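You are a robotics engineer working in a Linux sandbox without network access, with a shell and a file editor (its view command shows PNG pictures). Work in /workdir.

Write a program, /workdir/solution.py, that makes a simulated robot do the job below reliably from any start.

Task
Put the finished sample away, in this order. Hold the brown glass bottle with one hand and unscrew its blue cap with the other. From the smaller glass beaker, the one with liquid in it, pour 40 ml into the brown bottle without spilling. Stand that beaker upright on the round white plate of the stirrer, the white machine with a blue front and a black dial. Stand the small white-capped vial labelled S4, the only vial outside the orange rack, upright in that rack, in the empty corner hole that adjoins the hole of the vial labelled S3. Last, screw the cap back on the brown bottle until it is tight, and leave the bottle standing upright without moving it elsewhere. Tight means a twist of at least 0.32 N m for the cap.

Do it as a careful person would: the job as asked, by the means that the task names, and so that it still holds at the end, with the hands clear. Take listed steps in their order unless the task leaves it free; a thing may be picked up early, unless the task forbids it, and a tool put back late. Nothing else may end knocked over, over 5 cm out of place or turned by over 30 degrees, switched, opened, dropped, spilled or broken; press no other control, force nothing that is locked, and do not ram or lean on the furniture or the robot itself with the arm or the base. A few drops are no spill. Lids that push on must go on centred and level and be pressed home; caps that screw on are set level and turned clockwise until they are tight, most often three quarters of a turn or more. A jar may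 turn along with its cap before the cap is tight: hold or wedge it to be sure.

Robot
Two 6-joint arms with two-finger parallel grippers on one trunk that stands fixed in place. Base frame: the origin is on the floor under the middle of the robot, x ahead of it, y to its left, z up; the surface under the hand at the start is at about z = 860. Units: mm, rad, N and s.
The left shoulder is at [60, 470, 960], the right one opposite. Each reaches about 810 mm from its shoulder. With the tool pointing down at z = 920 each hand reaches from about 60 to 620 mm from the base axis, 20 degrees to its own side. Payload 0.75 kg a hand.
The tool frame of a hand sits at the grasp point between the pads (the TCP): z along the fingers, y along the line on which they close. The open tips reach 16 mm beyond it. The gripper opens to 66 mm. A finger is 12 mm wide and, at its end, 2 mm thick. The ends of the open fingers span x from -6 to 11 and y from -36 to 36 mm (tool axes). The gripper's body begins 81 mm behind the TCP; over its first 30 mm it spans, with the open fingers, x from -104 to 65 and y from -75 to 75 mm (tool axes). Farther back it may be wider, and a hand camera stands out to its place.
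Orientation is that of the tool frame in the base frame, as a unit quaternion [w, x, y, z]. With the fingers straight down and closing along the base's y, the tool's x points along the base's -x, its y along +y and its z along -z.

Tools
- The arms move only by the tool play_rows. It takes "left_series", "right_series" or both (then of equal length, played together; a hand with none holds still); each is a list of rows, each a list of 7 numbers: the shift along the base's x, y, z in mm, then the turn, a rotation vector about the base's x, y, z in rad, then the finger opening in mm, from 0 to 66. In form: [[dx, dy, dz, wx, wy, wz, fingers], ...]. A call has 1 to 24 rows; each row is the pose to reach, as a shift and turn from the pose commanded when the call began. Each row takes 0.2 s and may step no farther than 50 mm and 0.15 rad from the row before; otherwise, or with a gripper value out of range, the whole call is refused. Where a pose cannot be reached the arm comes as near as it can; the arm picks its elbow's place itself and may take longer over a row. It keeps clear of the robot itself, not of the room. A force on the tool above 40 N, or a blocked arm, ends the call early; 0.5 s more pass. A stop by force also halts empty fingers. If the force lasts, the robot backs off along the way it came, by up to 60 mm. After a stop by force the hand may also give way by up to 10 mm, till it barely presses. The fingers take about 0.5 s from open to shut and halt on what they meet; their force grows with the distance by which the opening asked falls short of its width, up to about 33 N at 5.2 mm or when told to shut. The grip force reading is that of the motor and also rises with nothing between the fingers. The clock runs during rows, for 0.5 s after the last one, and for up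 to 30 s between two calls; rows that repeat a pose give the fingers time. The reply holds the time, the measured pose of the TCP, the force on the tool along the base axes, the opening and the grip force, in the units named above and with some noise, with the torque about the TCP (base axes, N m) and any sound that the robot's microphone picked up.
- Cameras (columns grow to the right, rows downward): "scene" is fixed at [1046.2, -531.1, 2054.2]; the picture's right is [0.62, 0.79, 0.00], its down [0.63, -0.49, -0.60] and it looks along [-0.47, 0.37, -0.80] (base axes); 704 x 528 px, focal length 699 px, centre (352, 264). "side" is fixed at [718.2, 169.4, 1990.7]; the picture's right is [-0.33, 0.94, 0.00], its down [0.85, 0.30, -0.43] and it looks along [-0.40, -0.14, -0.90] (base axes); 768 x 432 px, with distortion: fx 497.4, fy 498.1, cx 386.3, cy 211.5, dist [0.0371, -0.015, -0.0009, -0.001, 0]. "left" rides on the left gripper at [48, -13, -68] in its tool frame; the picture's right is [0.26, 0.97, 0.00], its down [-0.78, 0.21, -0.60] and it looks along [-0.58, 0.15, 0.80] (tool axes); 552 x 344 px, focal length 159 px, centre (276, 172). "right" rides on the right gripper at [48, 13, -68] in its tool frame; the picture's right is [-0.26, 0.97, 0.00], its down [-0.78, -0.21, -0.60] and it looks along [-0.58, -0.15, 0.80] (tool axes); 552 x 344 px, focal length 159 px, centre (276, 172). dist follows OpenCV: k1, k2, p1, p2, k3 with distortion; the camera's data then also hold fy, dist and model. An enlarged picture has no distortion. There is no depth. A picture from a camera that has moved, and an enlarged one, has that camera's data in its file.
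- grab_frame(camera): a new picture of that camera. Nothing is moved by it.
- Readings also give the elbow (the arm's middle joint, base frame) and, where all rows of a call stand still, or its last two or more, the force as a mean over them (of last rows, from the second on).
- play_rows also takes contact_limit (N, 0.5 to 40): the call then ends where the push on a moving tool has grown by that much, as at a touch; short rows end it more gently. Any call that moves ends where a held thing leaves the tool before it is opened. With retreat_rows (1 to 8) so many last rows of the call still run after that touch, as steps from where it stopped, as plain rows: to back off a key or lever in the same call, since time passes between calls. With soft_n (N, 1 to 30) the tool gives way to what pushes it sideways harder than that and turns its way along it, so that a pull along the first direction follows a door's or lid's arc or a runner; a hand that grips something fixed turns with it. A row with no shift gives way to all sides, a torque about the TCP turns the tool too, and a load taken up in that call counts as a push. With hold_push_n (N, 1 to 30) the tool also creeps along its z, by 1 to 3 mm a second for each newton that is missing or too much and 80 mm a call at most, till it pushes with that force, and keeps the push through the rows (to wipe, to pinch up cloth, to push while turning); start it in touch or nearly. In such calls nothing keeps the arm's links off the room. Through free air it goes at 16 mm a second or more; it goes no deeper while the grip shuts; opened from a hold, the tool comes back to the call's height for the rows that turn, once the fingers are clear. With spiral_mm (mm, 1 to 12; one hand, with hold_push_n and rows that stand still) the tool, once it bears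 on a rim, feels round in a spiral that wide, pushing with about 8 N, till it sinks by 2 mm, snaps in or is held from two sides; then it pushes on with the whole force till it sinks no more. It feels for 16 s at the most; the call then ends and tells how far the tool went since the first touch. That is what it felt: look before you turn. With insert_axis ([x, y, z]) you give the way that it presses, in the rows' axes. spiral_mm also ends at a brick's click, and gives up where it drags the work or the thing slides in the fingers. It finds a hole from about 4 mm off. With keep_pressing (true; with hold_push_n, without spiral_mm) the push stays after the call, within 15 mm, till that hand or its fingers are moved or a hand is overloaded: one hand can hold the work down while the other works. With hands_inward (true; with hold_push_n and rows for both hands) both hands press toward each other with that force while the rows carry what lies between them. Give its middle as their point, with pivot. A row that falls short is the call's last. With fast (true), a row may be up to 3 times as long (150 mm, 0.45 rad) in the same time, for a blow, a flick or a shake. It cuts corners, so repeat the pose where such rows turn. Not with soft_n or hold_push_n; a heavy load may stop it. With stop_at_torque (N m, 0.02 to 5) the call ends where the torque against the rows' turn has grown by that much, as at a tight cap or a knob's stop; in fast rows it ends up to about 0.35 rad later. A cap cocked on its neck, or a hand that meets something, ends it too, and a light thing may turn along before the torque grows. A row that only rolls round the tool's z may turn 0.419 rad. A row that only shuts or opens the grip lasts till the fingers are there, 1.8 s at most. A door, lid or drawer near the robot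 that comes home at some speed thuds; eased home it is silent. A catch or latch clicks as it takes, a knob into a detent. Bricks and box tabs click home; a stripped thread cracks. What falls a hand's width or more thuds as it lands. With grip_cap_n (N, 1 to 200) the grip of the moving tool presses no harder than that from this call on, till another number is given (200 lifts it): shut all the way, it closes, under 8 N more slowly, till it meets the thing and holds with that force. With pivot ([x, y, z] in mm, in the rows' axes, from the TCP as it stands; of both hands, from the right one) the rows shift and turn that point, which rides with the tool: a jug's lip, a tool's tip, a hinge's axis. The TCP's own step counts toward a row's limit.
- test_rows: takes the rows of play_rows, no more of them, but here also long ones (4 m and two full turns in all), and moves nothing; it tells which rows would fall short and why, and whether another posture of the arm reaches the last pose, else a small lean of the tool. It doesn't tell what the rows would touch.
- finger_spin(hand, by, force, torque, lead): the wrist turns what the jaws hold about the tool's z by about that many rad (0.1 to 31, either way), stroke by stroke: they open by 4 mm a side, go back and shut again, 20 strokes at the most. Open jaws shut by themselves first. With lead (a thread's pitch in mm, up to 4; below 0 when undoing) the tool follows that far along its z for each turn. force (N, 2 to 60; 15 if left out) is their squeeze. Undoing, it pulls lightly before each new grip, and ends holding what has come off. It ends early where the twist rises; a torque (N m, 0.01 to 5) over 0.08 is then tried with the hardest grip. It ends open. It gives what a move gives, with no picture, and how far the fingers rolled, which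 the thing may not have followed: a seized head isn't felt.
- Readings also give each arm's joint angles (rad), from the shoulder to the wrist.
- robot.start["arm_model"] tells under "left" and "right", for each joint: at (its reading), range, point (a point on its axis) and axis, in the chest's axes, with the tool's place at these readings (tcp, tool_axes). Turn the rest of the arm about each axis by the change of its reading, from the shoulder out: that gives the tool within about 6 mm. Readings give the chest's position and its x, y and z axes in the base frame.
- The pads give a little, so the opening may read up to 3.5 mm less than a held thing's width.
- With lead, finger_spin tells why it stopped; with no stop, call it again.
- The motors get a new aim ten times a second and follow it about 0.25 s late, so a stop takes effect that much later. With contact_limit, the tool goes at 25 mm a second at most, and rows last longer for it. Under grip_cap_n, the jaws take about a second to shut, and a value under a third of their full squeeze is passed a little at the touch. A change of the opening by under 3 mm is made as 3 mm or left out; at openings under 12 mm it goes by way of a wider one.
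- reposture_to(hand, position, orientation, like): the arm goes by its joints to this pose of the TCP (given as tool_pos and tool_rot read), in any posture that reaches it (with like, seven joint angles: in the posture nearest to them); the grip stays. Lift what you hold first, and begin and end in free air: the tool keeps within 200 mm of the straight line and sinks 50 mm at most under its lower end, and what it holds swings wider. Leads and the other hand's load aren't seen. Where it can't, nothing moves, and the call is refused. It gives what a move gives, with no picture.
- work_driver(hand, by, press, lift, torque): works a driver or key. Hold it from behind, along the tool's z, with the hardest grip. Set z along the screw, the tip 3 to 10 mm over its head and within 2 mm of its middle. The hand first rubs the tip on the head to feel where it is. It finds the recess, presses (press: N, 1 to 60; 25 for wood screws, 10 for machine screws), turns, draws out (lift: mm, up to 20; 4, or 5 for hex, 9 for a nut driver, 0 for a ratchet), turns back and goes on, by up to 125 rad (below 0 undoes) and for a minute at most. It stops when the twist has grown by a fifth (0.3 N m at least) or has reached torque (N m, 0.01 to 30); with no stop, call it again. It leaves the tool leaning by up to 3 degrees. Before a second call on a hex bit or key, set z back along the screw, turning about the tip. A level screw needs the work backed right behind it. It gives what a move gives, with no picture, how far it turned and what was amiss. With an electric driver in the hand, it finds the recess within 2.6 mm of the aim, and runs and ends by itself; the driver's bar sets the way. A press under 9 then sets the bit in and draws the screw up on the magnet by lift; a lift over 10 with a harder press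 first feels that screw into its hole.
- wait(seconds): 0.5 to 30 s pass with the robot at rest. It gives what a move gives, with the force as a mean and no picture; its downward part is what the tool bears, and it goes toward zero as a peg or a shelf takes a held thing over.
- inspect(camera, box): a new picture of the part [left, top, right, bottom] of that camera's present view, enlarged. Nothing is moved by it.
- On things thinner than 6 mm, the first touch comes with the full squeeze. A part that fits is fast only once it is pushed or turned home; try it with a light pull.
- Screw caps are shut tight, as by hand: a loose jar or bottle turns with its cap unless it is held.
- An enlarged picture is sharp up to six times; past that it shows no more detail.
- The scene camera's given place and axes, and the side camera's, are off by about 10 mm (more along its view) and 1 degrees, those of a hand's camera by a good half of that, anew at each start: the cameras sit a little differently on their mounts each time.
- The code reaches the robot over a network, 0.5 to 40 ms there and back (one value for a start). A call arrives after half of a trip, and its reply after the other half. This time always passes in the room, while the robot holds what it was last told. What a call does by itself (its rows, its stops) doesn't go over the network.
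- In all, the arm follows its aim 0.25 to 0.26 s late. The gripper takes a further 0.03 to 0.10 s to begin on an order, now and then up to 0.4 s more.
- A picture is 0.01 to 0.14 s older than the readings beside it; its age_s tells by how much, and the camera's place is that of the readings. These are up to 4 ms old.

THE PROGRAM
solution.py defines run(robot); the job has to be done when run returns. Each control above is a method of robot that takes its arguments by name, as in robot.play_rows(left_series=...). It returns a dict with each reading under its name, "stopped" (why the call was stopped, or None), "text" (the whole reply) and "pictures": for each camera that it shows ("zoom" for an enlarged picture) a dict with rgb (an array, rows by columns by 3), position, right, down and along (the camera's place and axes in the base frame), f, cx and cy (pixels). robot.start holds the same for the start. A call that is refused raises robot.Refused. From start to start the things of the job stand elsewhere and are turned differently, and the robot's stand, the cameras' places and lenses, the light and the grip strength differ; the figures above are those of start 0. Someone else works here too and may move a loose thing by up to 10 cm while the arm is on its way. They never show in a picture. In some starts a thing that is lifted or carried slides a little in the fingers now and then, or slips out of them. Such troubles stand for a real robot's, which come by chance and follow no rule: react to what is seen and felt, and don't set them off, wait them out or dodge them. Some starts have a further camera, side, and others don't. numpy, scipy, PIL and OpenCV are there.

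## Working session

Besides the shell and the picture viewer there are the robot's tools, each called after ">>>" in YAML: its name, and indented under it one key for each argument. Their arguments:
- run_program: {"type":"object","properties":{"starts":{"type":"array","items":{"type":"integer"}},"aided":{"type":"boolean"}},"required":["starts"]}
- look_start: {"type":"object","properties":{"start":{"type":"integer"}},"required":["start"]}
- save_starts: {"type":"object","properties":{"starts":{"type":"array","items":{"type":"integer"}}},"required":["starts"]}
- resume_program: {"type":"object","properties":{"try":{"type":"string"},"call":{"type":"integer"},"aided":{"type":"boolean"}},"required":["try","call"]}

Start 0 reads:
t: 0.0
left_tool_pos: [300.5, 470.2, 1158.2]
left_tool_rot: [-0.004, 0.001, 1.0, 0.0]
left_ft_force: [-0.2, 1.1, -0.7]
left_ft_torque: [0.02, 0.04, 0.01]
left_grip_width: 66.1
left_gripper_force: 0.1
left_joint angles: [-0.002, -0.337, 0.0, 1.585, 0.0, 1.901, -0.003]
left_elbow: [17.0, 469.8, 1263.1]
right_tool_pos: [289.2, -302.8, 1203.8]
right_tool_rot: [-0.002, 0.0, 1.0, -0.003]
right_ft_force: [0.3, -0.2, 0.7]
right_ft_torque: [-0.06, 0.06, -0.01]
right_grip_width: 66.1
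right_gripper_force: 0.0
right_joint angles: [0.63, -0.133, 0.0, 1.223, 0.0, 2.058, 0.628]
right_elbow: [75.0, -459.0, 1265.1]
chest position: [-0.0, -0.0, 960.0]
chest axes: [[1.0, -0.0002, 0.0], [0.0002, 1.0, 0.0], [0.0, 0.0, 1.0]]
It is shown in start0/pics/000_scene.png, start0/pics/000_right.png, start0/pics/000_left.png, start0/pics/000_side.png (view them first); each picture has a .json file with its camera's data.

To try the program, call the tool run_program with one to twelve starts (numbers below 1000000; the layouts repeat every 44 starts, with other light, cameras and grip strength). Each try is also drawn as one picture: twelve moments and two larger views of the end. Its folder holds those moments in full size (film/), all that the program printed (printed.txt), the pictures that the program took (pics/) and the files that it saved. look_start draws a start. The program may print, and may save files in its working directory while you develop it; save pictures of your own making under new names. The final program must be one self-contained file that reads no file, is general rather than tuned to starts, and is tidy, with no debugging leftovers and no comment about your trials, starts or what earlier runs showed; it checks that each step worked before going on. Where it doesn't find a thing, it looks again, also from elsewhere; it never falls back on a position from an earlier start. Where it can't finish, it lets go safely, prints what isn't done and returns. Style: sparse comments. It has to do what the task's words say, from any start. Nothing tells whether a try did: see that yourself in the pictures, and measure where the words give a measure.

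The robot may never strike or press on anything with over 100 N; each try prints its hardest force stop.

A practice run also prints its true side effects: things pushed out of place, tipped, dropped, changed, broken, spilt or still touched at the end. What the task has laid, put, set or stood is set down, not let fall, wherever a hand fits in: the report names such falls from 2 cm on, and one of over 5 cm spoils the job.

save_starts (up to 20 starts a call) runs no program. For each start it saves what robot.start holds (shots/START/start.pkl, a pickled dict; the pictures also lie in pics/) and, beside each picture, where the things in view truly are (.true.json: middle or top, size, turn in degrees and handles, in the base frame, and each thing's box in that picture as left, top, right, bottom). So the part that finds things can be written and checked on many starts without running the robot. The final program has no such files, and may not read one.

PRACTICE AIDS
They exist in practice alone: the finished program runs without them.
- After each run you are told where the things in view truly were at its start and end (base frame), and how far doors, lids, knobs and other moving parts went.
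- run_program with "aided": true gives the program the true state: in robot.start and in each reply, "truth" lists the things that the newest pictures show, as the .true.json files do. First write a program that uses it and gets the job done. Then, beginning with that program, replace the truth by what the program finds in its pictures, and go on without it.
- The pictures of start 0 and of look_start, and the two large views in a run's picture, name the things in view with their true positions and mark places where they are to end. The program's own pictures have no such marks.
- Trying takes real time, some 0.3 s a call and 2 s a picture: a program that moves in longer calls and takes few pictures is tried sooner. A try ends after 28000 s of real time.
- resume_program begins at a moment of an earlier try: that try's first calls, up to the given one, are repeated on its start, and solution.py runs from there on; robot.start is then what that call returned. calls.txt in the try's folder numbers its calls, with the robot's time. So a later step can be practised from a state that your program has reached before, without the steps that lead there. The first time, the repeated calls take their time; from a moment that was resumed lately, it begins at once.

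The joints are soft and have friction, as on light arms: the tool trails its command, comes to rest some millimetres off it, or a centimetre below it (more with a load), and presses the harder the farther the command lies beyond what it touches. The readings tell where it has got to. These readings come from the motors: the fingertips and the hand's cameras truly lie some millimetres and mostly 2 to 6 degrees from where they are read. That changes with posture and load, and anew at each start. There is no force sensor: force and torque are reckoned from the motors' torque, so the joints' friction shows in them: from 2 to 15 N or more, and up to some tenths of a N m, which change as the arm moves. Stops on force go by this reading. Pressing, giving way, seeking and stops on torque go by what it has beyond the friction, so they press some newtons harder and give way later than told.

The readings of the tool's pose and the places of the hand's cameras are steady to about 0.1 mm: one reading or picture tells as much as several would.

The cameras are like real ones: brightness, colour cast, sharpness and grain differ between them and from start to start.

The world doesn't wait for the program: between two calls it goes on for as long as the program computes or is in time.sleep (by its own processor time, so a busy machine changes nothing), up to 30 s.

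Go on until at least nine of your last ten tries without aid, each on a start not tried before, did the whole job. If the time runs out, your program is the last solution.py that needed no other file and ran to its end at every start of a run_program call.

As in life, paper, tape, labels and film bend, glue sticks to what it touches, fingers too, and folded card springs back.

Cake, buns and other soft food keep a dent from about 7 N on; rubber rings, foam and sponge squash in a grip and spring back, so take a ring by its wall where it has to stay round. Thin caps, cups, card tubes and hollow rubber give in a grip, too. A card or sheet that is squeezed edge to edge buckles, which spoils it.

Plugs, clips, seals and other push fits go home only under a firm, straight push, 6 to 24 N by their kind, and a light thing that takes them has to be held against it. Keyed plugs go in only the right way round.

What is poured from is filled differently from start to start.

```bash
cd /workdir; ls -laR . | head -50; cat start0/pics/*.json; nproc; free -g; python3 -V
```

```text
.:
total 16
drwxr-xr-x  4 agent agent 4096 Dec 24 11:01 .
drwxr-xr-x 22 root  root  4096 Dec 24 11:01 ..
drwxr-xr-x  2 agent agent 4096 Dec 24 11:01 pics
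drwxr-xr-x  3 agent agent 4096 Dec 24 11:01 start0

./pics:
total 8
drwxr-xr-x 2 agent agent 4096 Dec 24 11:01 .
drwxr-xr-x 4 agent agent 4096 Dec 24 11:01 ..

./start0:
total 12
drwxr-xr-x 3 agent agent 4096 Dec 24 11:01 .
drwxr-xr-x 4 agent agent 4096 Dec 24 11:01 ..
drwxr-xr-x 2 agent agent 4096 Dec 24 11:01 pics

./start0/pics:
total 1664
drwxr-xr-x 2 agent agent   4096 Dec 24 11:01 .
drwxr-xr-x 3 agent agent   4096 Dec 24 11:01 ..
-rw-r--r-- 1 agent agent    195 Jan  1  1970 000_left.json
-rw-r--r-- 1 agent agent 245037 Jan  1  1970 000_left.png
-rw-r--r-- 1 agent agent    198 Jan  1  1970 000_right.json
-rw-r--r-- 1 agent agent 290562 Jan  1  1970 000_right.png
-rw-r--r-- 1 agent agent    196 Jan  1  1970 000_scene.json
-rw-r--r-- 1 agent agent 646151 Jan  1  1970 000_scene.png
-rw-r--r-- 1 agent agent    274 Jan  1  1970 000_side.json
-rw-r--r-- 1 agent agent 493641 Jan  1  1970 000_side.png
{"position": [253.5, 457.9, 1227.1], "right": [-0.2554, 0.9669, 0.0015], "down": [0.7798, 0.205, 0.5915], "along": [0.5716, 0.1521, -0.8063], "f": 158.8, "cx": 276.0, "cy": 172.0, "age_s": 0.028}{"position": [242.0, -289.9, 1272.0], "right": [0.2553, 0.9668, -0.0065], "down": [0.779, -0.2017, 0.5937], "along": [0.5727, -0.1566, -0.8046], "f": 158.8, "cx": 276.0, "cy": 172.0, "age_s": 0.025}{"position": [1046.2, -531.1, 2054.2], "right": [0.6156, 0.788, 0.0], "down": [0.6326, -0.4942, -0.5963], "along": [-0.4699, 0.3671, -0.8028], "f": 699.0, "cx": 352.0, "cy": 264.0, "age_s": 0.024}{"position": [718.2, 169.4, 1990.7], "right": [-0.3294, 0.9442, 0.0], "down": [0.8531, 0.2977, -0.4284], "along": [-0.4045, -0.1411, -0.9036], "f": 497.4, "cx": 386.3, "cy": 211.5, "fy": 498.1, "dist": [0.0371, -0.015, -0.0009, -0.001, 0], "model": "radial", "age_s": 0.016}2
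               total        used        free      shared  buff/cache   available
Mem:               3           0           3           0           0           3
Swap:              0           0           0
Python 3.13.15
```

View /workdir/start0/pics/000_scene.png

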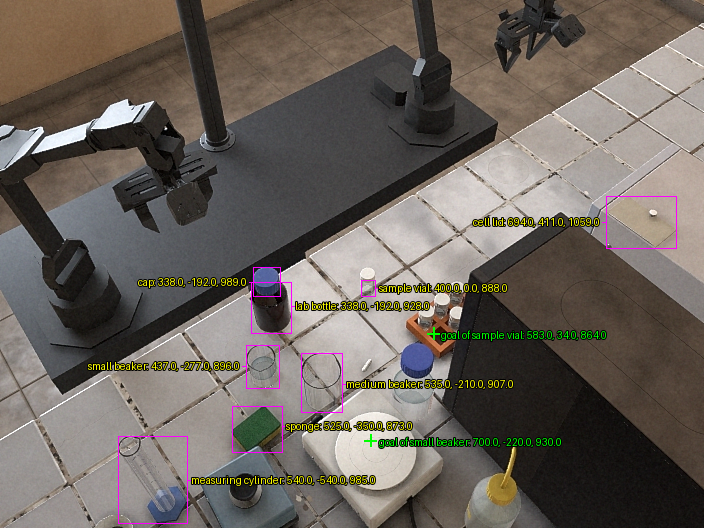

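View /workdir/start0/pics/000_right.png

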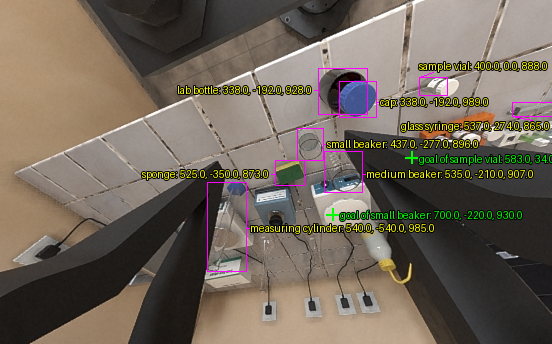

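View /workdir/start0/pics/000_left.png

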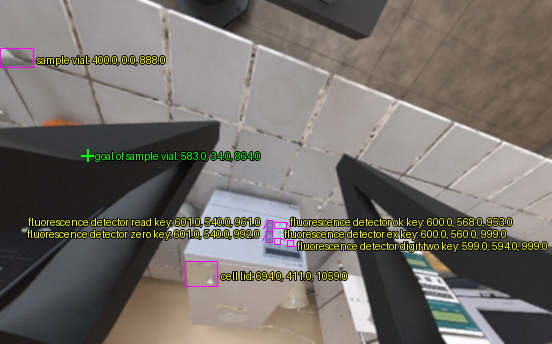

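View /workdir/start0/pics/000_side.png

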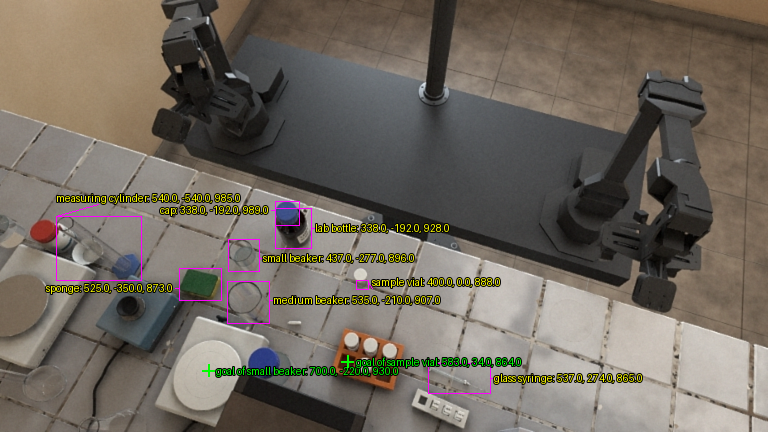

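>>> save_starts:
  starts: [0,1,2,3,4,5,6,7,8,9,10,11,12,13,14,15,16,17,18,19]

```text
shots/0: start.pkl, pics/000_scene.true.json, pics/000_right.true.json, pics/000_left.true.json, pics/000_side.true.json
shots/1: start.pkl, pics/000_scene.true.json, pics/000_right.true.json, pics/000_left.true.json, pics/000_side.true.json
shots/2: start.pkl, pics/000_scene.true.json, pics/000_right.true.json, pics/000_left.true.json, pics/000_side.true.json
shots/3: start.pkl, pics/000_scene.true.json, pics/000_right.true.json, pics/000_left.true.json, pics/000_side.true.json
shots/4: start.pkl, pics/000_scene.true.json, pics/000_right.true.json, pics/000_left.true.json, pics/000_side.true.json
shots/5: start.pkl, pics/000_scene.true.json, pics/000_right.true.json, pics/000_left.true.json, pics/000_side.true.json
shots/6: start.pkl, pics/000_scene.true.json, pics/000_right.true.json, pics/000_left.true.json, pics/000_side.true.json
shots/7: start.pkl, pics/000_scene.true.json, pics/000_right.true.json, pics/000_left.true.json, pics/000_side.true.json
shots/8: start.pkl, pics/000_scene.true.json, pics/000_right.true.json, pics/000_left.true.json, pics/000_side.true.json
shots/9: start.pkl, pics/000_scene.true.json, pics/000_right.true.json, pics/000_left.true.json, pics/000_side.true.json
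shots/10: start.pkl, pics/000_scene.true.json, pics/000_right.true.json, pics/000_left.true.json, pics/000_side.true.json
shots/11: start.pkl, pics/000_scene.true.json, pics/000_right.true.json, pics/000_left.true.json, pics/000_side.true.json
shots/12: start.pkl, pics/000_scene.true.json, pics/000_right.true.json, pics/000_left.true.json, pics/000_side.true.json
shots/13: start.pkl, pics/000_scene.true.json, pics/000_right.true.json, pics/000_left.true.json, pics/000_side.true.json
shots/14: start.pkl, pics/000_scene.true.json, pics/000_right.true.json, pics/000_left.true.json, pics/000_side.true.json
shots/15: start.pkl, pics/000_scene.true.json, pics/000_right.true.json, pics/000_left.true.json, pics/000_side.true.json
shots/16: start.pkl, pics/000_scene.true.json, pics/000_right.true.json, pics/000_left.true.json, pics/000_side.true.json
shots/17: start.pkl, pics/000_scene.true.json, pics/000_right.true.json, pics/000_left.true.json, pics/000_side.true.json
shots/18: start.pkl, pics/000_scene.true.json, pics/000_right.true.json, pics/000_left.true.json, pics/000_side.true.json
shots/19: start.pkl, pics/000_scene.true.json, pics/000_right.true.json, pics/000_left.true.json, pics/000_side.true.json
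```

>>> save_starts:
  starts: [20,21,22,23,24,25,26,27,28,29,30,31,32,33,34,35,36,37,38,39]

```text
shots/20: start.pkl, pics/000_scene.true.json, pics/000_right.true.json, pics/000_left.true.json, pics/000_side.true.json
shots/21: start.pkl, pics/000_scene.true.json, pics/000_right.true.json, pics/000_left.true.json, pics/000_side.true.json
shots/22: start.pkl, pics/000_scene.true.json, pics/000_right.true.json, pics/000_left.true.json, pics/000_side.true.json
shots/23: start.pkl, pics/000_scene.true.json, pics/000_right.true.json, pics/000_left.true.json, pics/000_side.true.json
shots/24: start.pkl, pics/000_scene.true.json, pics/000_right.true.json, pics/000_left.true.json, pics/000_side.true.json
shots/25: start.pkl, pics/000_scene.true.json, pics/000_right.true.json, pics/000_left.true.json, pics/000_side.true.json
shots/26: start.pkl, pics/000_scene.true.json, pics/000_right.true.json, pics/000_left.true.json, pics/000_side.true.json
shots/27: start.pkl, pics/000_scene.true.json, pics/000_right.true.json, pics/000_left.true.json, pics/000_side.true.json
shots/28: start.pkl, pics/000_scene.true.json, pics/000_right.true.json, pics/000_left.true.json, pics/000_side.true.json
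shots/29: start.pkl, pics/000_scene.true.json, pics/000_right.true.json, pics/000_left.true.json, pics/000_side.true.json
shots/30: start.pkl, pics/000_scene.true.json, pics/000_right.true.json, pics/000_left.true.json, pics/000_side.true.json
shots/31: start.pkl, pics/000_scene.true.json, pics/000_right.true.json, pics/000_left.true.json, pics/000_side.true.json
shots/32: start.pkl, pics/000_scene.true.json, pics/000_right.true.json, pics/000_left.true.json, pics/000_side.true.json
shots/33: start.pkl, pics/000_scene.true.json, pics/000_right.true.json, pics/000_left.true.json, pics/000_side.true.json
shots/34: start.pkl, pics/000_scene.true.json, pics/000_right.true.json, pics/000_left.true.json, pics/000_side.true.json
shots/35: start.pkl, pics/000_scene.true.json, pics/000_right.true.json, pics/000_left.true.json, pics/000_side.true.json
shots/36: start.pkl, pics/000_scene.true.json, pics/000_right.true.json, pics/000_left.true.json, pics/000_side.true.json
shots/37: start.pkl, pics/000_scene.true.json, pics/000_right.true.json, pics/000_left.true.json, pics/000_side.true.json
shots/38: start.pkl, pics/000_scene.true.json, pics/000_right.true.json, pics/000_left.true.json, pics/000_side.true.json
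shots/39: start.pkl, pics/000_scene.true.json, pics/000_right.true.json, pics/000_left.true.json, pics/000_side.true.json
```

```bash
cd /workdir; ls -R shots/0; python3 -c "
import pickle,json
s=pickle.load(open('shots/0/start.pkl','rb'))
for k,v in s.items():
    if k=='pictures': 
        for c,p in v.items(): print(c,{a:(b.shape if hasattr(b,'shape') and b.size>9 else b) for a,b in p.items()})
    else: print(k,repr(v)[:3000])
"; cat shots/0/pics/000_scene.true.json; pip list 2>/dev/null
```

```text
shots/0:
pics
start.pkl

shots/0/pics:
000_left.json
000_left.png
000_left.true.json
000_right.json
000_right.png
000_right.true.json
000_scene.json
000_scene.png
000_scene.true.json
000_side.json
000_side.png
000_side.true.json
stopped None
text 't: 0.0\nleft_tool_pos: [300.5, 470.2, 1158.2]\nleft_tool_rot: [-0.004, 0.001, 1.0, 0.0]\nleft_ft_force: [-0.2, 1.1, -0.7]\nleft_ft_torque: [0.02, 0.04, 0.01]\nleft_grip_width: 66.1\nleft_gripper_force: 0.1\nleft_joint angles: [-0.002, -0.337, 0.0, 1.585, 0.0, 1.901, -0.003]\nleft_elbow: [17.0, 469.8, 1263.1]\nright_tool_pos: [289.2, -302.8, 1203.8]\nright_tool_rot: [-0.002, 0.0, 1.0, -0.003]\nright_ft_force: [0.3, -0.2, 0.7]\nright_ft_torque: [-0.06, 0.06, -0.01]\nright_grip_width: 66.1\nright_gripper_force: 0.0\nright_joint angles: [0.63, -0.133, 0.0, 1.223, 0.0, 2.058, 0.628]\nright_elbow: [75.0, -459.0, 1265.1]\nchest position: [-0.0, -0.0, 960.0]\nchest axes: [[1.0, -0.0002, 0.0], [0.0002, 1.0, 0.0], [0.0, 0.0, 1.0]]'
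t 0.0
left_tool_pos [300.5, 470.2, 1158.2]
left_tool_rot [-0.004, 0.001, 1.0, 0.0]
left_ft_force [-0.2, 1.1, -0.7]
left_ft_torque [0.02, 0.04, 0.01]
left_grip_width 66.1
left_gripper_force 0.1
left_joint angles [-0.002, -0.337, 0.0, 1.585, 0.0, 1.901, -0.003]
left_elbow [17.0, 469.8, 1263.1]
right_tool_pos [289.2, -302.8, 1203.8]
right_tool_rot [-0.002, 0.0, 1.0, -0.003]
right_ft_force [0.3, -0.2, 0.7]
right_ft_torque [-0.06, 0.06, -0.01]
right_grip_width 66.1
right_gripper_force 0.0
right_joint angles [0.63, -0.133, 0.0, 1.223, 0.0, 2.058, 0.628]
right_elbow [75.0, -459.0, 1265.1]
chest position [-0.0, -0.0, 960.0]
chest axes [[1.0, -0.0002, 0.0], [0.0002, 1.0, 0.0], [0.0, 0.0, 1.0]]
scene {'position': array([1046.2, -531.1, 2054.2]), 'right': array([0.6156, 0.788 , 0.    ]), 'down': array([ 0.6326, -0.4942, -0.5963]), 'along': array([-0.4699,  0.3671, -0.8028]), 'f': 699.0, 'cx': 352.0, 'cy': 264.0, 'age_s': 0.024, 'rgb': (528, 704, 3)}
right {'position': array([ 242. , -289.9, 1272. ]), 'right': array([ 0.2553,  0.9668, -0.0065]), 'down': array([ 0.779 , -0.2017,  0.5937]), 'along': array([ 0.5727, -0.1566, -0.8046]), 'f': 158.8, 'cx': 276.0, 'cy': 172.0, 'age_s': 0.025, 'rgb': (344, 552, 3)}
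left {'position': array([ 253.5,  457.9, 1227.1]), 'right': array([-0.2554,  0.9669,  0.0015]), 'down': array([0.7798, 0.205 , 0.5915]), 'along': array([ 0.5716,  0.1521, -0.8063]), 'f': 158.8, 'cx': 276.0, 'cy': 172.0, 'age_s': 0.028, 'rgb': (344, 552, 3)}
side {'position': array([ 718.2,  169.4, 1990.7]), 'right': array([-0.3294,  0.9442,  0.    ]), 'down': array([ 0.8531,  0.2977, -0.4284]), 'along': array([-0.4045, -0.1411, -0.9036]), 'f': 497.4, 'cx': 386.3, 'cy': 211.5, 'fy': 498.1, 'dist': array([ 0.0371, -0.015 , -0.0009, -0.001 ,  0.    ]), 'model': 'radial', 'age_s': 0.016, 'rgb': (432, 768, 3)}
arm_model {'left': {'at': [-0.00105, -0.33615, 0.00017, 1.58476, -0.00052, 1.90049, -0.00297], 'range': [[-3.05433, 3.05433], [-1.81514, 1.22173], [0.0, 0.0], [0.03491, 3.10669], [-3.05433, 3.05433], [-1.8326, 2.19911], [-3.05433, 3.05433]], 'point': [[60.0, 470.0, -48.1], [60.0, 470.0, 0.0], [60.0, 470.0, 0.0], [17.3, 470.0, 302.9], [207.0, 470.2, 366.2], [301.8, 470.3, 397.8], [301.0, 470.3, 293.1]], 'axis': [[0.0, 0.0, -1.0], [-0.0011, 1.0, 0.0], [0.0, 0.0, 0.0], [-0.0011, 1.0, 0.0], [-0.9486, -0.001, -0.3166], [-0.0013, 1.0, 0.0005], [0.0076, -0.0005, 1.0]], 'slides': [False, False, False, False, False, False, False], 'tcp': [300.4, 470.4, 198.1], 'tool_axes': [[-1.0, 0.0009, 0.0068], [0.0009, 1.0, 0.0005], [-0.0068, 0.0005, -1.0]]}, 'right': {'at': [0.63076, -0.13282, 0.0, 1.224, -0.00052, 2.05827, 0.62884], 'range': [[-3.05433, 3.05433], [-1.81514, 1.22173], [0.0, 0.0], [0.03491, 3.10669], [-3.05433, 3.05433], [-1.8326, 2.19911], [-3.05433, 3.05433]], 'point': [[60.0, -470.0, -48.0], [60.0, -470.0, 0.0], [60.0, -470.0, 0.0], [75.6, -458.6, 305.2], [218.9, -354.0, 397.5], [290.5, -301.6, 443.7], [289.9, -302.2, 338.9]], 'axis': [[0.0, 0.0, 1.0], [-0.5898, 0.8075, 0.0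], [0.0, 0.0, 0.0], [-0.5898, 0.8075, 0.0], [0.7164, 0.5233, 0.4615], [-0.5896, 0.8077, -0.0005], [-0.006, -0.005, -1.0]], 'slides': [False, False, False, False, False, False, False], 'tcp': [289.4, -302.6, 243.9], 'tool_axes': [[-1.0, -0.0009, 0.0052], [-0.0009, 1.0, -0.005], [-0.0052, -0.005, -1.0]]}}
{"time_s": 0.0, "things": [{"name": "lab bottle", "centre": [338.0, -192.0, 928.0], "size": [70.0, 70.0, 136.0], "yaw": -178.0, "tilt": 0, "foot_top_z": [860.0, 996.0], "box": [251, 282, 291, 333]}, {"name": "small beaker", "centre": [437.0, -277.0, 896.0], "size": [56.0, 53.0, 71.0], "yaw": 143.0, "tilt": 0, "foot_top_z": [860.0, 931.0], "box": [246, 345, 279, 388]}, {"name": "stirrer plate", "top": [700.0, -220.0, 930.0], "size": [92.0, 92.0], "yaw": -90.0}, {"name": "sample vial", "centre": [400.0, 0.0, 888.0], "size": [28.0, 28.0, 57.0], "yaw": -90.0, "tilt": 0, "foot_top_z": [860.0, 917.0], "box": [361, 280, 375, 296]}, {"name": "vial rack back third hole", "top": [583.0, 34.0, 864.0], "size": [32.0, 32.0], "yaw": -87.0}, {"name": "cap", "centre": [338.0, -192.0, 989.0], "size": [47.0, 47.0, 26.0], "yaw": -178.0, "tilt": 0, "foot_top_z": [976.0, 1002.0], "box": [253, 267, 280, 296]}, {"name": "fluorescence detector zero key", "centre": [601.0, 540.0, 992.0], "handles": [[600.0, 540.0, 992.0]], "moves": "slides", "axis": [1.0, 0.04, 0.0], "now": -0.0, "shut_open": [0.0, 1.0]}, {"name": "fluorescence detector ex key", "centre": [600.0, 560.0, 999.0], "handles": [[599.0, 560.0, 999.0]], "moves": "slides", "axis": [1.0, 0.04, 0.0], "now": -0.0, "shut_open": [0.0, 1.0]}, {"name": "fluorescence detector digit two key", "centre": [599.0, 594.0, 999.0], "handles": [[598.0, 594.0, 999.0]], "moves": "slides", "axis": [1.0, 0.04, 0.0], "now": -0.0, "shut_open": [0.0, 1.0]}, {"name":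 "fluorescence detector read key", "centre": [601.0, 540.0, 961.0], "handles": [[600.0, 540.0, 961.0]], "moves": "slides", "axis": [1.0, 0.04, 0.0], "now": -0.0, "shut_open": [0.0, 1.0]}, {"name": "fluorescence detector ok key", "centre": [600.0, 568.0, 953.0], "handles": [[599.0, 568.0, 953.0]], "moves": "slides", "axis": [1.0, 0.04, 0.0], "now": -0.0, "shut_open": [0.0, 1.0]}, {"name": "medium beaker", "centre": [535.0, -210.0, 907.0], "size": [75.0, 71.0, 95.0], "yaw": -70.0, "tilt": 0, "foot_top_z": [860.0, 955.0], "box": [301, 353, 342, 412]}, {"name": "sponge", "centre": [525.0, -350.0, 873.0], "corners": [[552.0, -384.0, 863.0], [546.0, -312.0, 863.0], [498.0, -317.0, 863.0], [504.0, -388.0, 883.0]], "top_z": 885.0, "box": [232, 406, 282, 452]}, {"name": "cell lid", "centre": [694.0, 411.0, 1059.0], "handles": [[698.0, 434.0, 1066.0]], "moves": "turns", "axis": [1.0, 0.04, 0.0], "pivot": [692.0, 378.0, 1059.0], "now": -0.0, "shut_open": [0.0, 120.0], "box": [606, 196, 676, 248]}, {"name": "measuring cylinder", "centre": [540.0, -540.0, 985.0], "size": [66.0, 57.0, 250.0], "yaw": -90.0, "tilt": 0, "foot_top_z": [860.0, 1110.0], "box": [118, 436, 187, 523]}, {"name": "glass syringe", "centre": [537.0, 274.0, 865.0], "size": [135.0, 18.0, 9.0], "yaw": 86.0, "tilt": 0, "foot_top_z": [860.0, 869.0]}]}
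```

>>> save_starts:
  starts: [40,41,42,43,44,45,46,47,48,49,50,51,52,53,54,55,56,57,58,59]

```text
shots/40: start.pkl, pics/000_scene.true.json, pics/000_right.true.json, pics/000_left.true.json, pics/000_side.true.json
shots/41: start.pkl, pics/000_scene.true.json, pics/000_right.true.json, pics/000_left.true.json, pics/000_side.true.json
shots/42: start.pkl, pics/000_scene.true.json, pics/000_right.true.json, pics/000_left.true.json, pics/000_side.true.json
shots/43: start.pkl, pics/000_scene.true.json, pics/000_right.true.json, pics/000_left.true.json, pics/000_side.true.json
shots/44: start.pkl, pics/000_scene.true.json, pics/000_right.true.json, pics/000_left.true.json, pics/000_side.true.json
shots/45: start.pkl, pics/000_scene.true.json, pics/000_right.true.json, pics/000_left.true.json, pics/000_side.true.json
shots/46: start.pkl, pics/000_scene.true.json, pics/000_right.true.json, pics/000_left.true.json, pics/000_side.true.json
shots/47: start.pkl, pics/000_scene.true.json, pics/000_right.true.json, pics/000_left.true.json, pics/000_side.true.json
shots/48: start.pkl, pics/000_scene.true.json, pics/000_right.true.json, pics/000_left.true.json, pics/000_side.true.json
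shots/49: start.pkl, pics/000_scene.true.json, pics/000_right.true.json, pics/000_left.true.json, pics/000_side.true.json
shots/50: start.pkl, pics/000_scene.true.json, pics/000_right.true.json, pics/000_left.true.json, pics/000_side.true.json
shots/51: start.pkl, pics/000_scene.true.json, pics/000_right.true.json, pics/000_left.true.json, pics/000_side.true.json
shots/52: start.pkl, pics/000_scene.true.json, pics/000_right.true.json, pics/000_left.true.json, pics/000_side.true.json
shots/53: start.pkl, pics/000_scene.true.json, pics/000_right.true.json, pics/000_left.true.json, pics/000_side.true.json
shots/54: start.pkl, pics/000_scene.true.json, pics/000_right.true.json, pics/000_left.true.json, pics/000_side.true.json
shots/55: start.pkl, pics/000_scene.true.json, pics/000_right.true.json, pics/000_left.true.json, pics/000_side.true.json
shots/56: start.pkl, pics/000_scene.true.json, pics/000_right.true.json, pics/000_left.true.json, pics/000_side.true.json
shots/57: start.pkl, pics/000_scene.true.json, pics/000_right.true.json, pics/000_left.true.json, pics/000_side.true.json
shots/58: start.pkl, pics/000_scene.true.json, pics/000_right.true.json, pics/000_left.true.json, pics/000_side.true.json
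shots/59: start.pkl, pics/000_scene.true.json, pics/000_right.true.json, pics/000_left.true.json, pics/000_side.true.json
```

```bash
cd /workdir; mkdir -p tools v; cat > tools/tab.py <<'E'
import json,pickle,os,glob
for i in range(60):
    if not os.path.exists(f'shots/{i}'): continue
    T={}
    for f in glob.glob(f'shots/{i}/pics/*.true.json'):
        for t in json.load(open(f))['things']: T[t['name']]=t
    s=pickle.load(open(f'shots/{i}/start.pkl','rb'))
    def p(n):
        t=T.get(n)
        if not t: return '--'
        c=t.get('centre',t.get('top'))
        return '%4d %4d'%tuple(c[:2])
    h=[n for n in T if 'rack' in n]
    print(i,'B',p('lab bottle'),T['lab bottle']['foot_top_z'],'sb',p('small beaker'),T['small beaker']['yaw'],'mb',p('medium beaker'),'pl',p('stirrer plate'),'v',p('sample vial'),h[0][10:-5],p(h[0]),T[h[0]]['yaw'],'side' if 'side' in s['pictures'] else '')
E
python3 tools/tab.py
```

```text
0 B  338 -192 [860.0, 996.0] sb  437 -277 143.0 mb  535 -210 pl  700 -220 v  400    0 back third  583   34 -87.0 side
1 B  392  -81 [860.0, 996.0] sb  436 -212 -4.0 mb  535 -110 pl  700 -120 v  400  100 back third  583  134 -87.0 side
2 B  403  -85 [860.0, 996.0] sb  438 -301 95.0 mb  535 -210 pl  700 -220 v  400    0 back third  583   34 -87.0 side
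3 B  377 -133 [860.0, 996.0] sb  330 -295 145.0 mb  485 -210 pl  650 -220 v  350    0 back third  533   34 -87.0 side
4 B  412  -63 [860.0, 996.0] sb  386 -207 52.0 mb -- pl  700 -120 v  400  100 back third  583  134 -87.0 side
5 B  329 -216 [860.0, 996.0] sb  371 -355 -53.0 mb -- pl  650 -270 v  350  -50 back third  533  -16 -87.0 side
6 B  439  -91 [860.0, 996.0] sb  441 -309 -90.0 mb  535 -210 pl  700 -220 v  400    0 back third  583   34 -87.0 side
7 B  352 -205 [860.0, 996.0] sb  368 -353 -58.0 mb  485 -260 pl  650 -270 v  350  -50 back third  533  -16 -87.0 side
8 B  344 -157 [860.0, 996.0] sb  407 -262 -42.0 mb  535 -160 pl  700 -170 v  400   50 back third  583   84 -87.0 side
9 B  362  -53 [860.0, 996.0] sb  412 -175 137.0 mb  535 -110 pl  700 -120 v  400  100 back third  583  134 -87.0 side
10 B  316 -110 [860.0, 996.0] sb  415 -247 -63.0 mb  535 -160 pl  700 -170 v  400   50 back third  583   84 -87.0 side
11 B  425   -2 [860.0, 996.0] sb  435 -213 -28.0 mb -- pl  700 -120 v  400  100 back third  583  134 -87.0 side
12 B  349 -109 [860.0, 996.0] sb  377 -206 101.0 mb -- pl  700 -120 v  400  100 back third  583  134 -87.0 side
13 B  439    2 [860.0, 996.0] sb  418 -193 119.0 mb -- pl  700 -120 v  400  100 back third  583  134 -87.0 side
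14 B  358   28 [860.0, 996.0] sb  430 -183 -81.0 mb -- pl  700 -120 v  400  100 back third  583  134 -87.0 sideTraceback (most recent call last):
  File "/workdir/tools/tab.py", line 14, in <module>
    print(i,'B',p('lab bottle'),T['lab bottle']['foot_top_z'],'sb',p('small beaker'),T['small beaker']['yaw'],'mb',p('medium beaker'),'pl',p('stirrer plate'),'v',p('sample vial'),h[0][10:-5],p(h[0]),T[h[0]]['yaw'],'side' if 'side' in s['pictures'] else '')
                                                                                                                                                                                   ~^^^
IndexError: list index out of range
```

```bash
cd /workdir; cat > tools/tab.py <<'E'
import json,pickle,os,glob
for i in range(15,60):
    if not os.path.exists(f'shots/{i}'): continue
    T={}
    for f in glob.glob(f'shots/{i}/pics/*.true.json'):
        for t in json.load(open(f))['things']: T[t['name']]=t
    s=pickle.load(open(f'shots/{i}/start.pkl','rb'))
    def p(n):
        t=T.get(n)
        if not t: return '--'
        c=t.get('centre',t.get('top'))
        return '%d %d'%tuple(c[:2])
    h=[n for n in T if 'rack' in n]
    print(i,'B',p('lab bottle'),'sb',p('small beaker'),T['small beaker']['yaw'],'mb',p('medium beaker'),'pl',p('stirrer plate'),'v',p('sample vial'),(h[0][10:-5],p(h[0]),T[h[0]]['yaw']) if h else '','' if 'side' in s['pictures'] else 'noside', 'cam',s['pictures']['scene']['position'].round())
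E
python3 tools/tab.py
python3 - <<'E'
from PIL import Image
W=Image.new('RGB',(4*470,3*352))
for k,i in enumerate([1,2,3,4,5,6,7,8,9,10,11,15]):
    W.paste(Image.open(f'/workdir/shots/{i}/pics/000_scene.png').resize((470,352)),(k%4*470,k//4*352))
W.save('/workdir/v/a.png')
E
```

```text
15 B 361 -63 sb 419 -216 146.0 mb 535 -110 pl 700 -120 v 400 100   cam [ 466.  635. 1821.]
16 B 376 -5 sb 378 -202 115.0 mb -- pl 700 -120 v 400 100 ('back third', '583 134', -87.0)  cam [-104. -579. 1585.]
17 B 346 -135 sb 371 -326 -165.0 mb 535 -260 pl 700 -270 v 400 -50 ('back third', '583 -16', -87.0)  cam [ 492. -528. 1858.]
18 B 424 16 sb 365 -187 100.0 mb 535 -110 pl 700 -120 v 400 100 ('back third', '583 134', -87.0)  cam [ 365. -744. 1969.]
19 B 332 -63 sb 394 -194 56.0 mb 535 -110 pl 700 -120 v 400 100 ('back third', '583 134', -87.0)  cam [  80.  618. 1783.]
20 B 397 -78 sb 399 -312 -44.0 mb -- pl 700 -220 v 400 0 ('back third', '583 34', -87.0)  cam [ 868. -585. 2102.]
21 B 439 -117 sb 444 -301 75.0 mb 535 -210 pl 700 -220 v 400 0 ('back third', '583 34', -87.0)  cam [ 749. -438. 1798.]
22 B 350 -111 sb 328 -305 -34.0 mb 485 -210 pl 650 -220 v 350 0 ('back third', '533 34', -87.0)  cam [ 214. -704. 1556.]
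23 B 311 -98 sb 339 -278 -122.0 mb 485 -210 pl 650 -220 v 350 0 ('back third', '533 34', -87.0)  cam [ 806. -407. 1780.]
24 B 365 -113 sb 418 -211 -19.0 mb 535 -110 pl 700 -120 v 400 100 ('back third', '583 134', -87.0)  cam [ 578. -526. 1708.]
25 B 313 -176 sb 393 -296 -8.0 mb 485 -210 pl 650 -220 v 350 0 ('back third', '533 34', -87.0)  cam [-376. -361. 2033.]
26 B 399 -188 sb 426 -277 -3.0 mb 535 -210 pl 700 -220 v 400 0 ('back third', '583 34', -87.0)  cam [ 499. -697. 2111.]
27 B 353 -22 sb 419 -181 156.0 mb -- pl 700 -120 v 400 100 ('back third', '583 134', -87.0)  cam [ 576. -731. 1645.]
28 B 319 -211 sb 350 -299 -90.0 mb 485 -210 pl 650 -220 v 350 0 ('back third', '533 34', -87.0)  cam [ 812. -433. 1754.]
29 B 429 -120 sb 412 -286 -139.0 mb 535 -210 pl 700 -220 v 400 0 ('back third', '583 34', -87.0)  cam [ 294.  628. 1803.]
30 B 413 -125 sb 382 -310 -4.0 mb 535 -210 pl 700 -220 v 400 0 ('back third', '583 34', -87.0)  cam [1210. -729. 1727.]
31 B 471 -73 sb 437 -286 69.0 mb 535 -210 pl 700 -220 v 400 0 ('back third', '583 34', -87.0)  cam [ 328. -561. 1720.]
32 B 409 -59 sb 377 -263 173.0 mb -- pl 700 -170 v 400 50 ('back third', '583 84', -87.0)  cam [ 467. -582. 1832.]
33 B 367 -64 sb 418 -192 -49.0 mb -- pl 700 -120 v 400 100 ('back third', '583 134', -87.0)  cam [ 571. -752. 1626.]
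34 B 393 -78 sb 416 -184 -71.0 mb 535 -110 pl 700 -120 v 400 100 ('back third', '583 134', -87.0)  cam [ 868. -209. 1813.]
35 B 369 -206 sb 320 -325 167.0 mb 485 -260 pl 650 -270 v 350 -50 ('back third', '533 -16', -87.0)  cam [ 600. -552. 1788.]
36 B 342 -143 sb 313 -295 21.0 mb 485 -210 pl 650 -220 v 350 0 ('back third', '533 34', -87.0)  cam [ 925. -452. 1645.]
37 B 348 -92 sb 436 -285 29.0 mb 535 -210 pl 700 -220 v 400 0 ('back third', '583 34', -87.0)  cam [ 289.  651. 1828.]
38 B 388 -103 sb 435 -264 106.0 mb 535 -160 pl 700 -170 v 400 50 ('back third', '583 84', -87.0)  cam [ 593. -584. 1683.]
39 B 394 -67 sb 380 -207 -38.0 mb -- pl 700 -120 v 400 100 ('back third', '583 134', -87.0)  cam [1056. -494. 1603.]
40 B 393 -50 sb 373 -190 -172.0 mb 535 -110 pl 700 -120 v 400 100 ('back third', '583 134', -87.0)  cam [ 769. -372. 1768.]
41 B 372 -98 sb 406 -291 21.0 mb 535 -210 pl 700 -220 v 400 0 ('back third', '583 34', -87.0)  cam [ 880. -366. 1789.]
42 B 352 -61 sb 422 -186 66.0 mb 535 -110 pl 700 -120 v 400 100 ('back third', '583 134', -87.0)  cam [ 837. -408. 1706.]
43 B 413 -87 sb 429 -295 -170.0 mb 585 -210 pl 750 -220 v 450 0 ('back third', '633 34', -87.0)  cam [ 663. -490. 1822.]
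44 B 338 -192 sb 437 -277 143.0 mb 535 -210 pl 700 -220 v 400 0 ('back third', '583 34', -87.0)  cam [ 965. -394. 1709.]
45 B 392 -81 sb 436 -212 -4.0 mb 535 -110 pl 700 -120 v 400 100 ('back third', '583 134', -87.0)  cam [ 657. -458. 1743.]
46 B 403 -85 sb 438 -301 95.0 mb 535 -210 pl 700 -220 v 400 0 ('back third', '583 34', -87.0)  cam [ 942. -319. 1773.]
47 B 377 -133 sb 330 -295 145.0 mb 485 -210 pl 650 -220 v 350 0 ('back third', '533 34', -87.0)  cam [ 676. -410. 1829.]
48 B 412 -63 sb 386 -207 52.0 mb -- pl 700 -120 v 400 100 ('back third', '583 134', -87.0)  cam [ 747. -720. 1620.]
49 B 329 -216 sb 371 -355 -53.0 mb 485 -260 pl 650 -270 v 350 -50 ('back third', '533 -16', -87.0)  cam [1057. -540. 2039.]
50 B 439 -91 sb 441 -309 -90.0 mb 535 -210 pl 700 -220 v 400 0 ('back third', '583 34', -87.0)  cam [ 328. -628. 1662.]
51 B 352 -205 sb 368 -353 -58.0 mb -- pl 650 -270 v 350 -50 ('back third', '533 -16', -87.0)  cam [ 598. -740. 1565.]
52 B 344 -157 sb 407 -262 -42.0 mb 535 -160 pl 700 -170 v 400 50 ('back third', '583 84', -87.0)  cam [ 763. -422. 1781.]
53 B 362 -53 sb 412 -175 137.0 mb -- pl 700 -120 v 400 100 ('back third', '583 134', -87.0)  cam [ 771. -597. 1723.]
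54 B 316 -110 sb 415 -247 -63.0 mb -- pl 700 -170 v 400 50 ('back third', '583 84', -87.0)  cam [ 802. -406. 1778.]
55 B 425 -2 sb 435 -213 -28.0 mb -- pl 700 -120 v 400 100 ('back third', '583 134', -87.0)  cam [-155. -674. 2009.]
56 B 349 -109 sb 377 -206 101.0 mb 535 -110 pl 700 -120 v 400 100 ('back third', '583 134', -87.0)  cam [ 164. -530. 1673.]
57 B 439 2 sb 418 -193 119.0 mb -- pl 700 -120 v 400 100 ('back third', '583 134', -87.0)  cam [   3.  533. 1718.]
58 B 358 28 sb 430 -183 -81.0 mb -- pl 700 -120 v 400 100 ('back third', '583 134', -87.0)  cam [ 700. -620. 1735.]
59 B 361 -63 sb 419 -216 146.0 mb 535 -110 pl 700 -120 v 400 100 ('back third', '583 134', -87.0)  cam [ 676. -930. 1735.]
```

View /workdir/v/a.png

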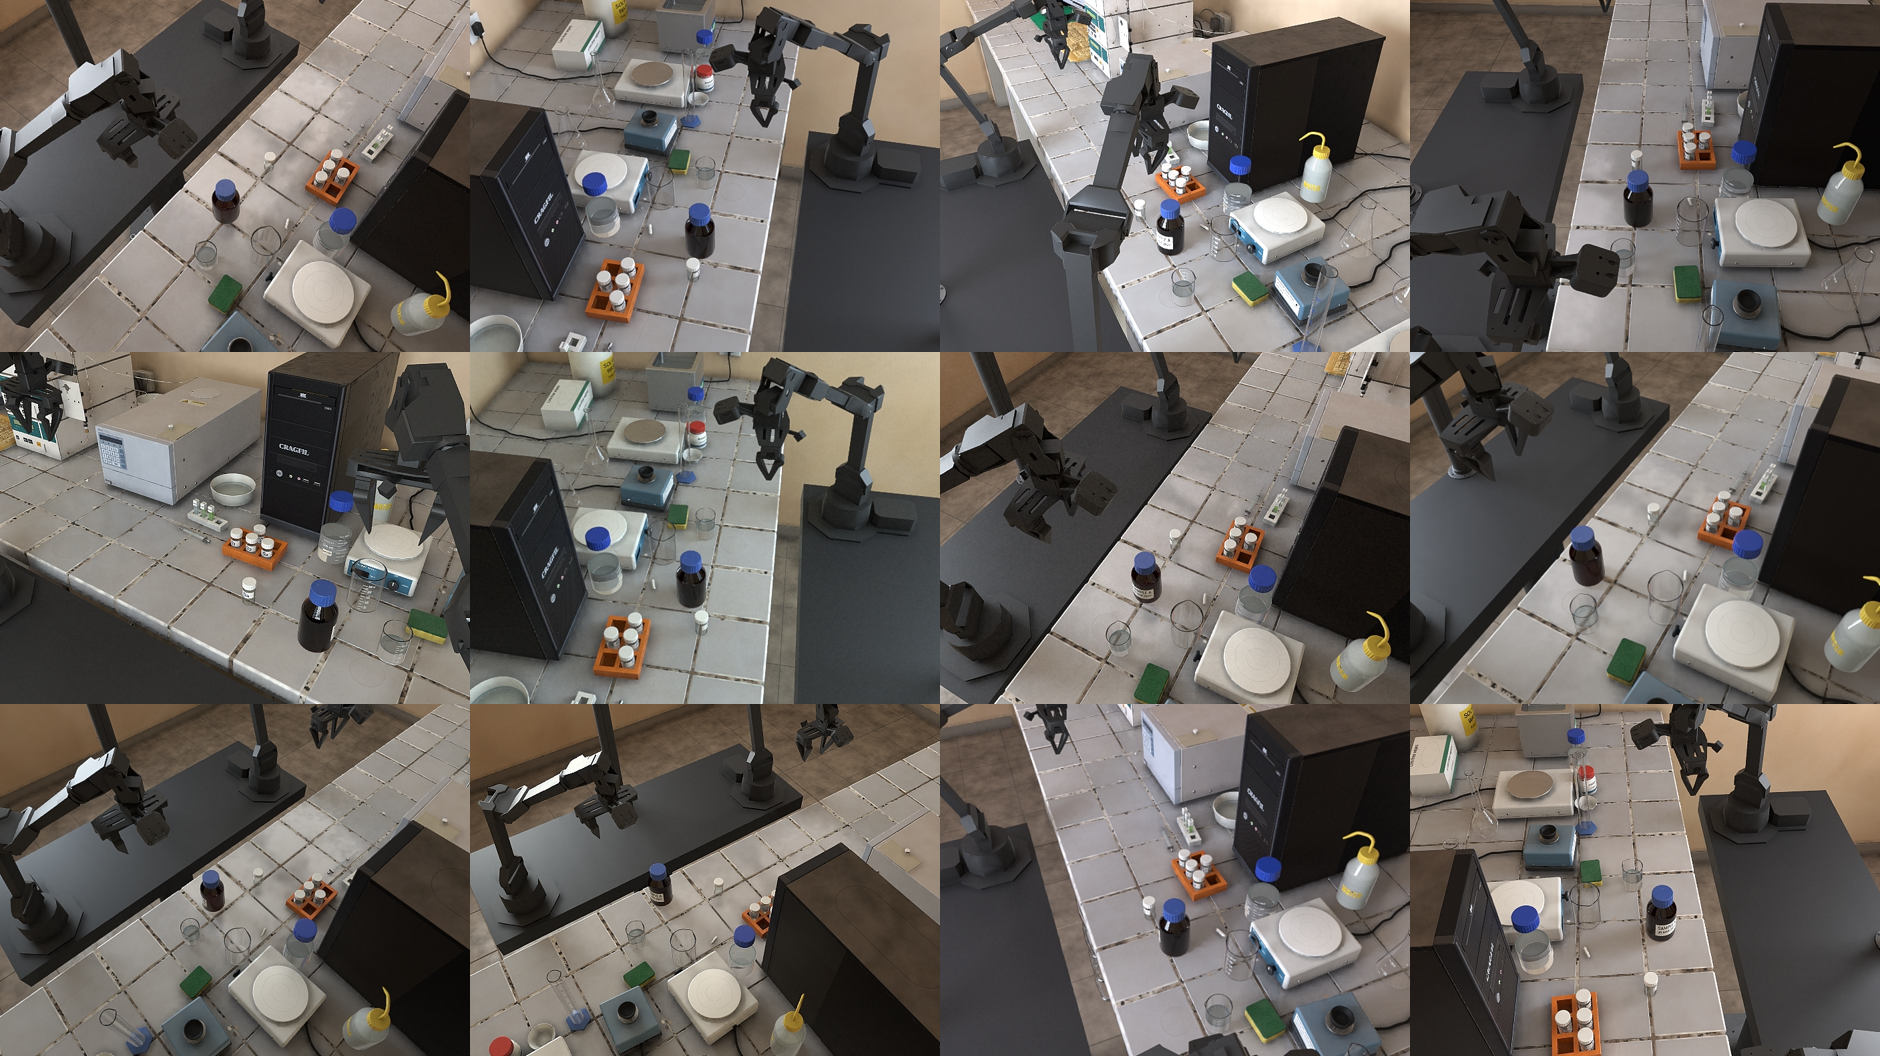

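```bash
cd /workdir; cat > solution.py <<'E'
import numpy as np
def proj(c,p):
    d=np.array(p,float)-c['position']
    z=d@c['along']
    return c['cx']+c['f']*(d@c['right'])/z, c['cy']+c['f']*(d@c['down'])/z, z
def run(robot):
    print([a for a in dir(robot) if not a.startswith('__')])
    T={t['name']:t for t in robot.start['truth']} if isinstance(robot.start['truth'],list) else robot.start['truth']
    print(type(robot.start['truth']), list(T))
    c=robot.start['pictures']['scene']
    for n,r in (('lab bottle',90),('small beaker',55),('sample vial',50),('vial rack back third hole',110),('stirrer plate',150)):
        t=T[n]; p=t.get('centre',t.get('top'))
        u,v,z=proj(c,p); h=r*c['f']/z
        o=robot.inspect(camera='scene',box=[int(u-h),int(v-h),int(u+h),int(v+h)])
        print(n,{k:(x.shape if k=='rgb' else x) for k,x in o['pictures']['zoom'].items()})
    print(o['text'])
E
```

```text
(no output)
```

>>> run_program:
  starts: [5]
  aided: true

```text
start 5: the program ran to its end; ended at 0 s after 5 calls; force stops 0; side effects: none; picture: runs/004_start5/film.png
truly, at the start (base frame, mm): lab bottle middle [329.0, -216.0, 928.0], turned 31.0 degrees; small beaker middle [371.0, -355.0, 896.0], turned -53.0 degrees; stirrer plate top [650.0, -270.0, 930.0], turned -90.0 degrees; sample vial middle [350.0, -50.0, 888.0], turned -90.0 degrees; vial rack back third hole top [533.0, -16.0, 864.0], turned -87.0 degrees; cap middle [329.0, -216.0, 989.0], turned 31.0 degrees; fluorescence detector ex key middle [550.0, 510.0, 999.0], slid to -0.0 (shut 0.0, open 1.0); fluorescence detector digit three key middle [550.0, 527.0, 999.0], slid to -0.0 (shut 0.0, open 1.0); fluorescence detector zero key middle [551.0, 490.0, 992.0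], slid to -0.0 (shut 0.0, open 1.0); fluorescence detector digit two key middle [549.0, 544.0, 999.0], slid to -0.0 (shut 0.0, open 1.0); fluorescence detector em key middle [550.0, 510.0, 984.0], slid to -0.0 (shut 0.0, open 1.0); fluorescence detector digit one key middle [549.0, 560.0, 999.0], slid to -0.0 (shut 0.0, open 1.0); fluorescence detector digit six key middle [550.0, 527.0, 984.0], slid to -0.0 (shut 0.0, open 1.0); fluorescence detector digit five key middle [549.0, 544.0, 984.0], slid to -0.0 (shut 0.0, open 1.0); fluorescence detector digit four key middle [549.0, 560.0, 984.0], slid to -0.0 (shut 0.0, open 1.0); fluorescence detector ce key middle [550.0, 510.0, 968.0], slid to -0.0 (shut 0.0, open 1.0)
truly, at the end (base frame, mm): lab bottle middle [329.0, -216.0, 928.0], turned 31.0 degrees; small beaker middle [371.0, -355.0, 896.0], turned -53.0 degrees; stirrer plate top [650.0, -270.0, 930.0], turned -90.0 degrees; sample vial middle [350.0, -50.0, 888.0], turned -90.0 degrees; vial rack back third hole top [533.0, -16.0, 864.0], turned -87.0 degrees; cap middle [329.0, -216.0, 989.0], turned 31.0 degrees; fluorescence detector ex key middle [550.0, 510.0, 999.0], slid to -0.0 (shut 0.0, open 1.0); fluorescence detector digit three key middle [550.0, 527.0, 999.0], slid to -0.0 (shut 0.0, open 1.0); fluorescence detector zero key middle [551.0, 490.0, 992.0], slid to -0.0 (shut 0.0, open 1.0); fluorescence detector digit two key middle [549.0, 544.0, 999.0], slid to -0.0 (shut 0.0, open 1.0); fluorescence detector em key middle [550.0, 510.0, 984.0], slid to -0.0 (shut 0.0, open 1.0); fluorescence detector digit one key middle [549.0, 560.0, 999.0], slid to -0.0 (shut 0.0, open 1.0); fluorescence detector digit six key middle [550.0, 527.0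, 984.0], slid to -0.0 (shut 0.0, open 1.0); fluorescence detector digit five key middle [549.0, 544.0, 984.0], slid to -0.0 (shut 0.0, open 1.0); fluorescence detector digit four key middle [549.0, 560.0, 984.0], slid to -0.0 (shut 0.0, open 1.0); fluorescence detector ce key middle [550.0, 510.0, 968.0], slid to -0.0 (shut 0.0, open 1.0)
truly, parts that move: fluorescence detector ex key slides from 0 (shut) to 1 (open) mm: -0 at the start, -0 to -0 on the way, -0 at the end; fluorescence detector digit three key slides from 0 (shut) to 1 (open) mm: -0 at the start, -0 to -0 on the way, -0 at the end; fluorescence detector zero key slides from 0 (shut) to 1 (open) mm: -0 at the start, -0 to -0 on the way, -0 at the end; fluorescence detector digit two key slides from 0 (shut) to 1 (open) mm: -0 at the start, -0 to -0 on the way, -0 at the end; fluorescence detector em key slides from 0 (shut) to 1 (open) mm: -0 at the start, -0 to -0 on the way, -0 at the end; fluorescence detector digit one key slides from 0 (shut) to 1 (open) mm: -0 at the start, -0 to -0 on the way, -0 at the end; fluorescence detector digit six key slides from 0 (shut) to 1 (open) mm: -0 at the start, -0 to -0 on the way, -0 at the end; fluorescence detector digit five key slides from 0 (shut) to 1 (open) mm: -0 at the start, -0 to -0 on the way, -0 at the end
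['Refused', '_answer', '_n', 'start']
<class 'list'> ['lab bottle', 'small beaker', 'stirrer plate', 'sample vial', 'vial rack back third hole', 'cap', 'fluorescence detector ex key', 'fluorescence detector digit three key', 'fluorescence detector zero key', 'fluorescence detector digit two key', 'fluorescence detector em key', 'fluorescence detector digit one key', 'fluorescence detector digit six key', 'fluorescence detector digit five key', 'fluorescence detector digit four key', 'fluorescence detector ce key']
lab bottle {'position': array([-283.8, -394.4, 1567.2]), 'right': array([ 0.5235, -0.852 ,  0.    ]), 'down': array([-0.4931, -0.303 , -0.8155]), 'along': array([ 0.6949,  0.427 , -0.5787]), 'f': 2563.0, 'cx': -141.6, 'cy': -218.1, 'age_s': 0.026, 'rgb': (528, 704, 3)}
small beaker {'position': array([-283.8, -394.4, 1567.2]), 'right': array([ 0.5235, -0.852 ,  0.    ]), 'down': array([-0.4931, -0.303 , -0.8155]), 'along': array([ 0.6949,  0.427 , -0.5787]), 'f': 4112.8, 'cx': -1121.5, 'cy': -749.0, 'age_s': 0.043, 'rgb': (528, 704, 3)}
sample vial {'position': array([-283.8, -394.4, 1567.2]), 'right': array([ 0.5235, -0.852 ,  0.    ]), 'down': array([-0.4931, -0.303 , -0.8155]), 'along': array([ 0.6949,  0.427 , -0.5787]), 'f': 5201.4, 'cx': 150.1, 'cy': -458.1, 'age_s': 0.026, 'rgb': (528, 704, 3)}
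vial rack back third hole {'position': array([-283.8, -394.4, 1567.2]), 'right': array([ 0.5235, -0.852 ,  0.    ]), 'down': array([-0.4931, -0.303 , -0.8155]), 'along': array([ 0.6949,  0.427 , -0.5787]), 'f': 2741.8, 'cx': 100.3, 'cy': 131.0, 'age_s': 0.032, 'rgb': (528, 704, 3)}
stirrer plate {'position': array([-283.8, -394.4, 1567.2]), 'right': array([ 0.5235, -0.852 ,  0.    ]), 'down': array([-0.4931, -0.303 , -0.8155]), 'along': array([ 0.6949,  0.427 , -0.5787]), 'f': 1881.4, 'cx': -284.6, 'cy': 227.5, 'age_s': 0.026, 'rgb': (528, 704, 3)}
2.81 times; it has an f, cx and cy of its own
```

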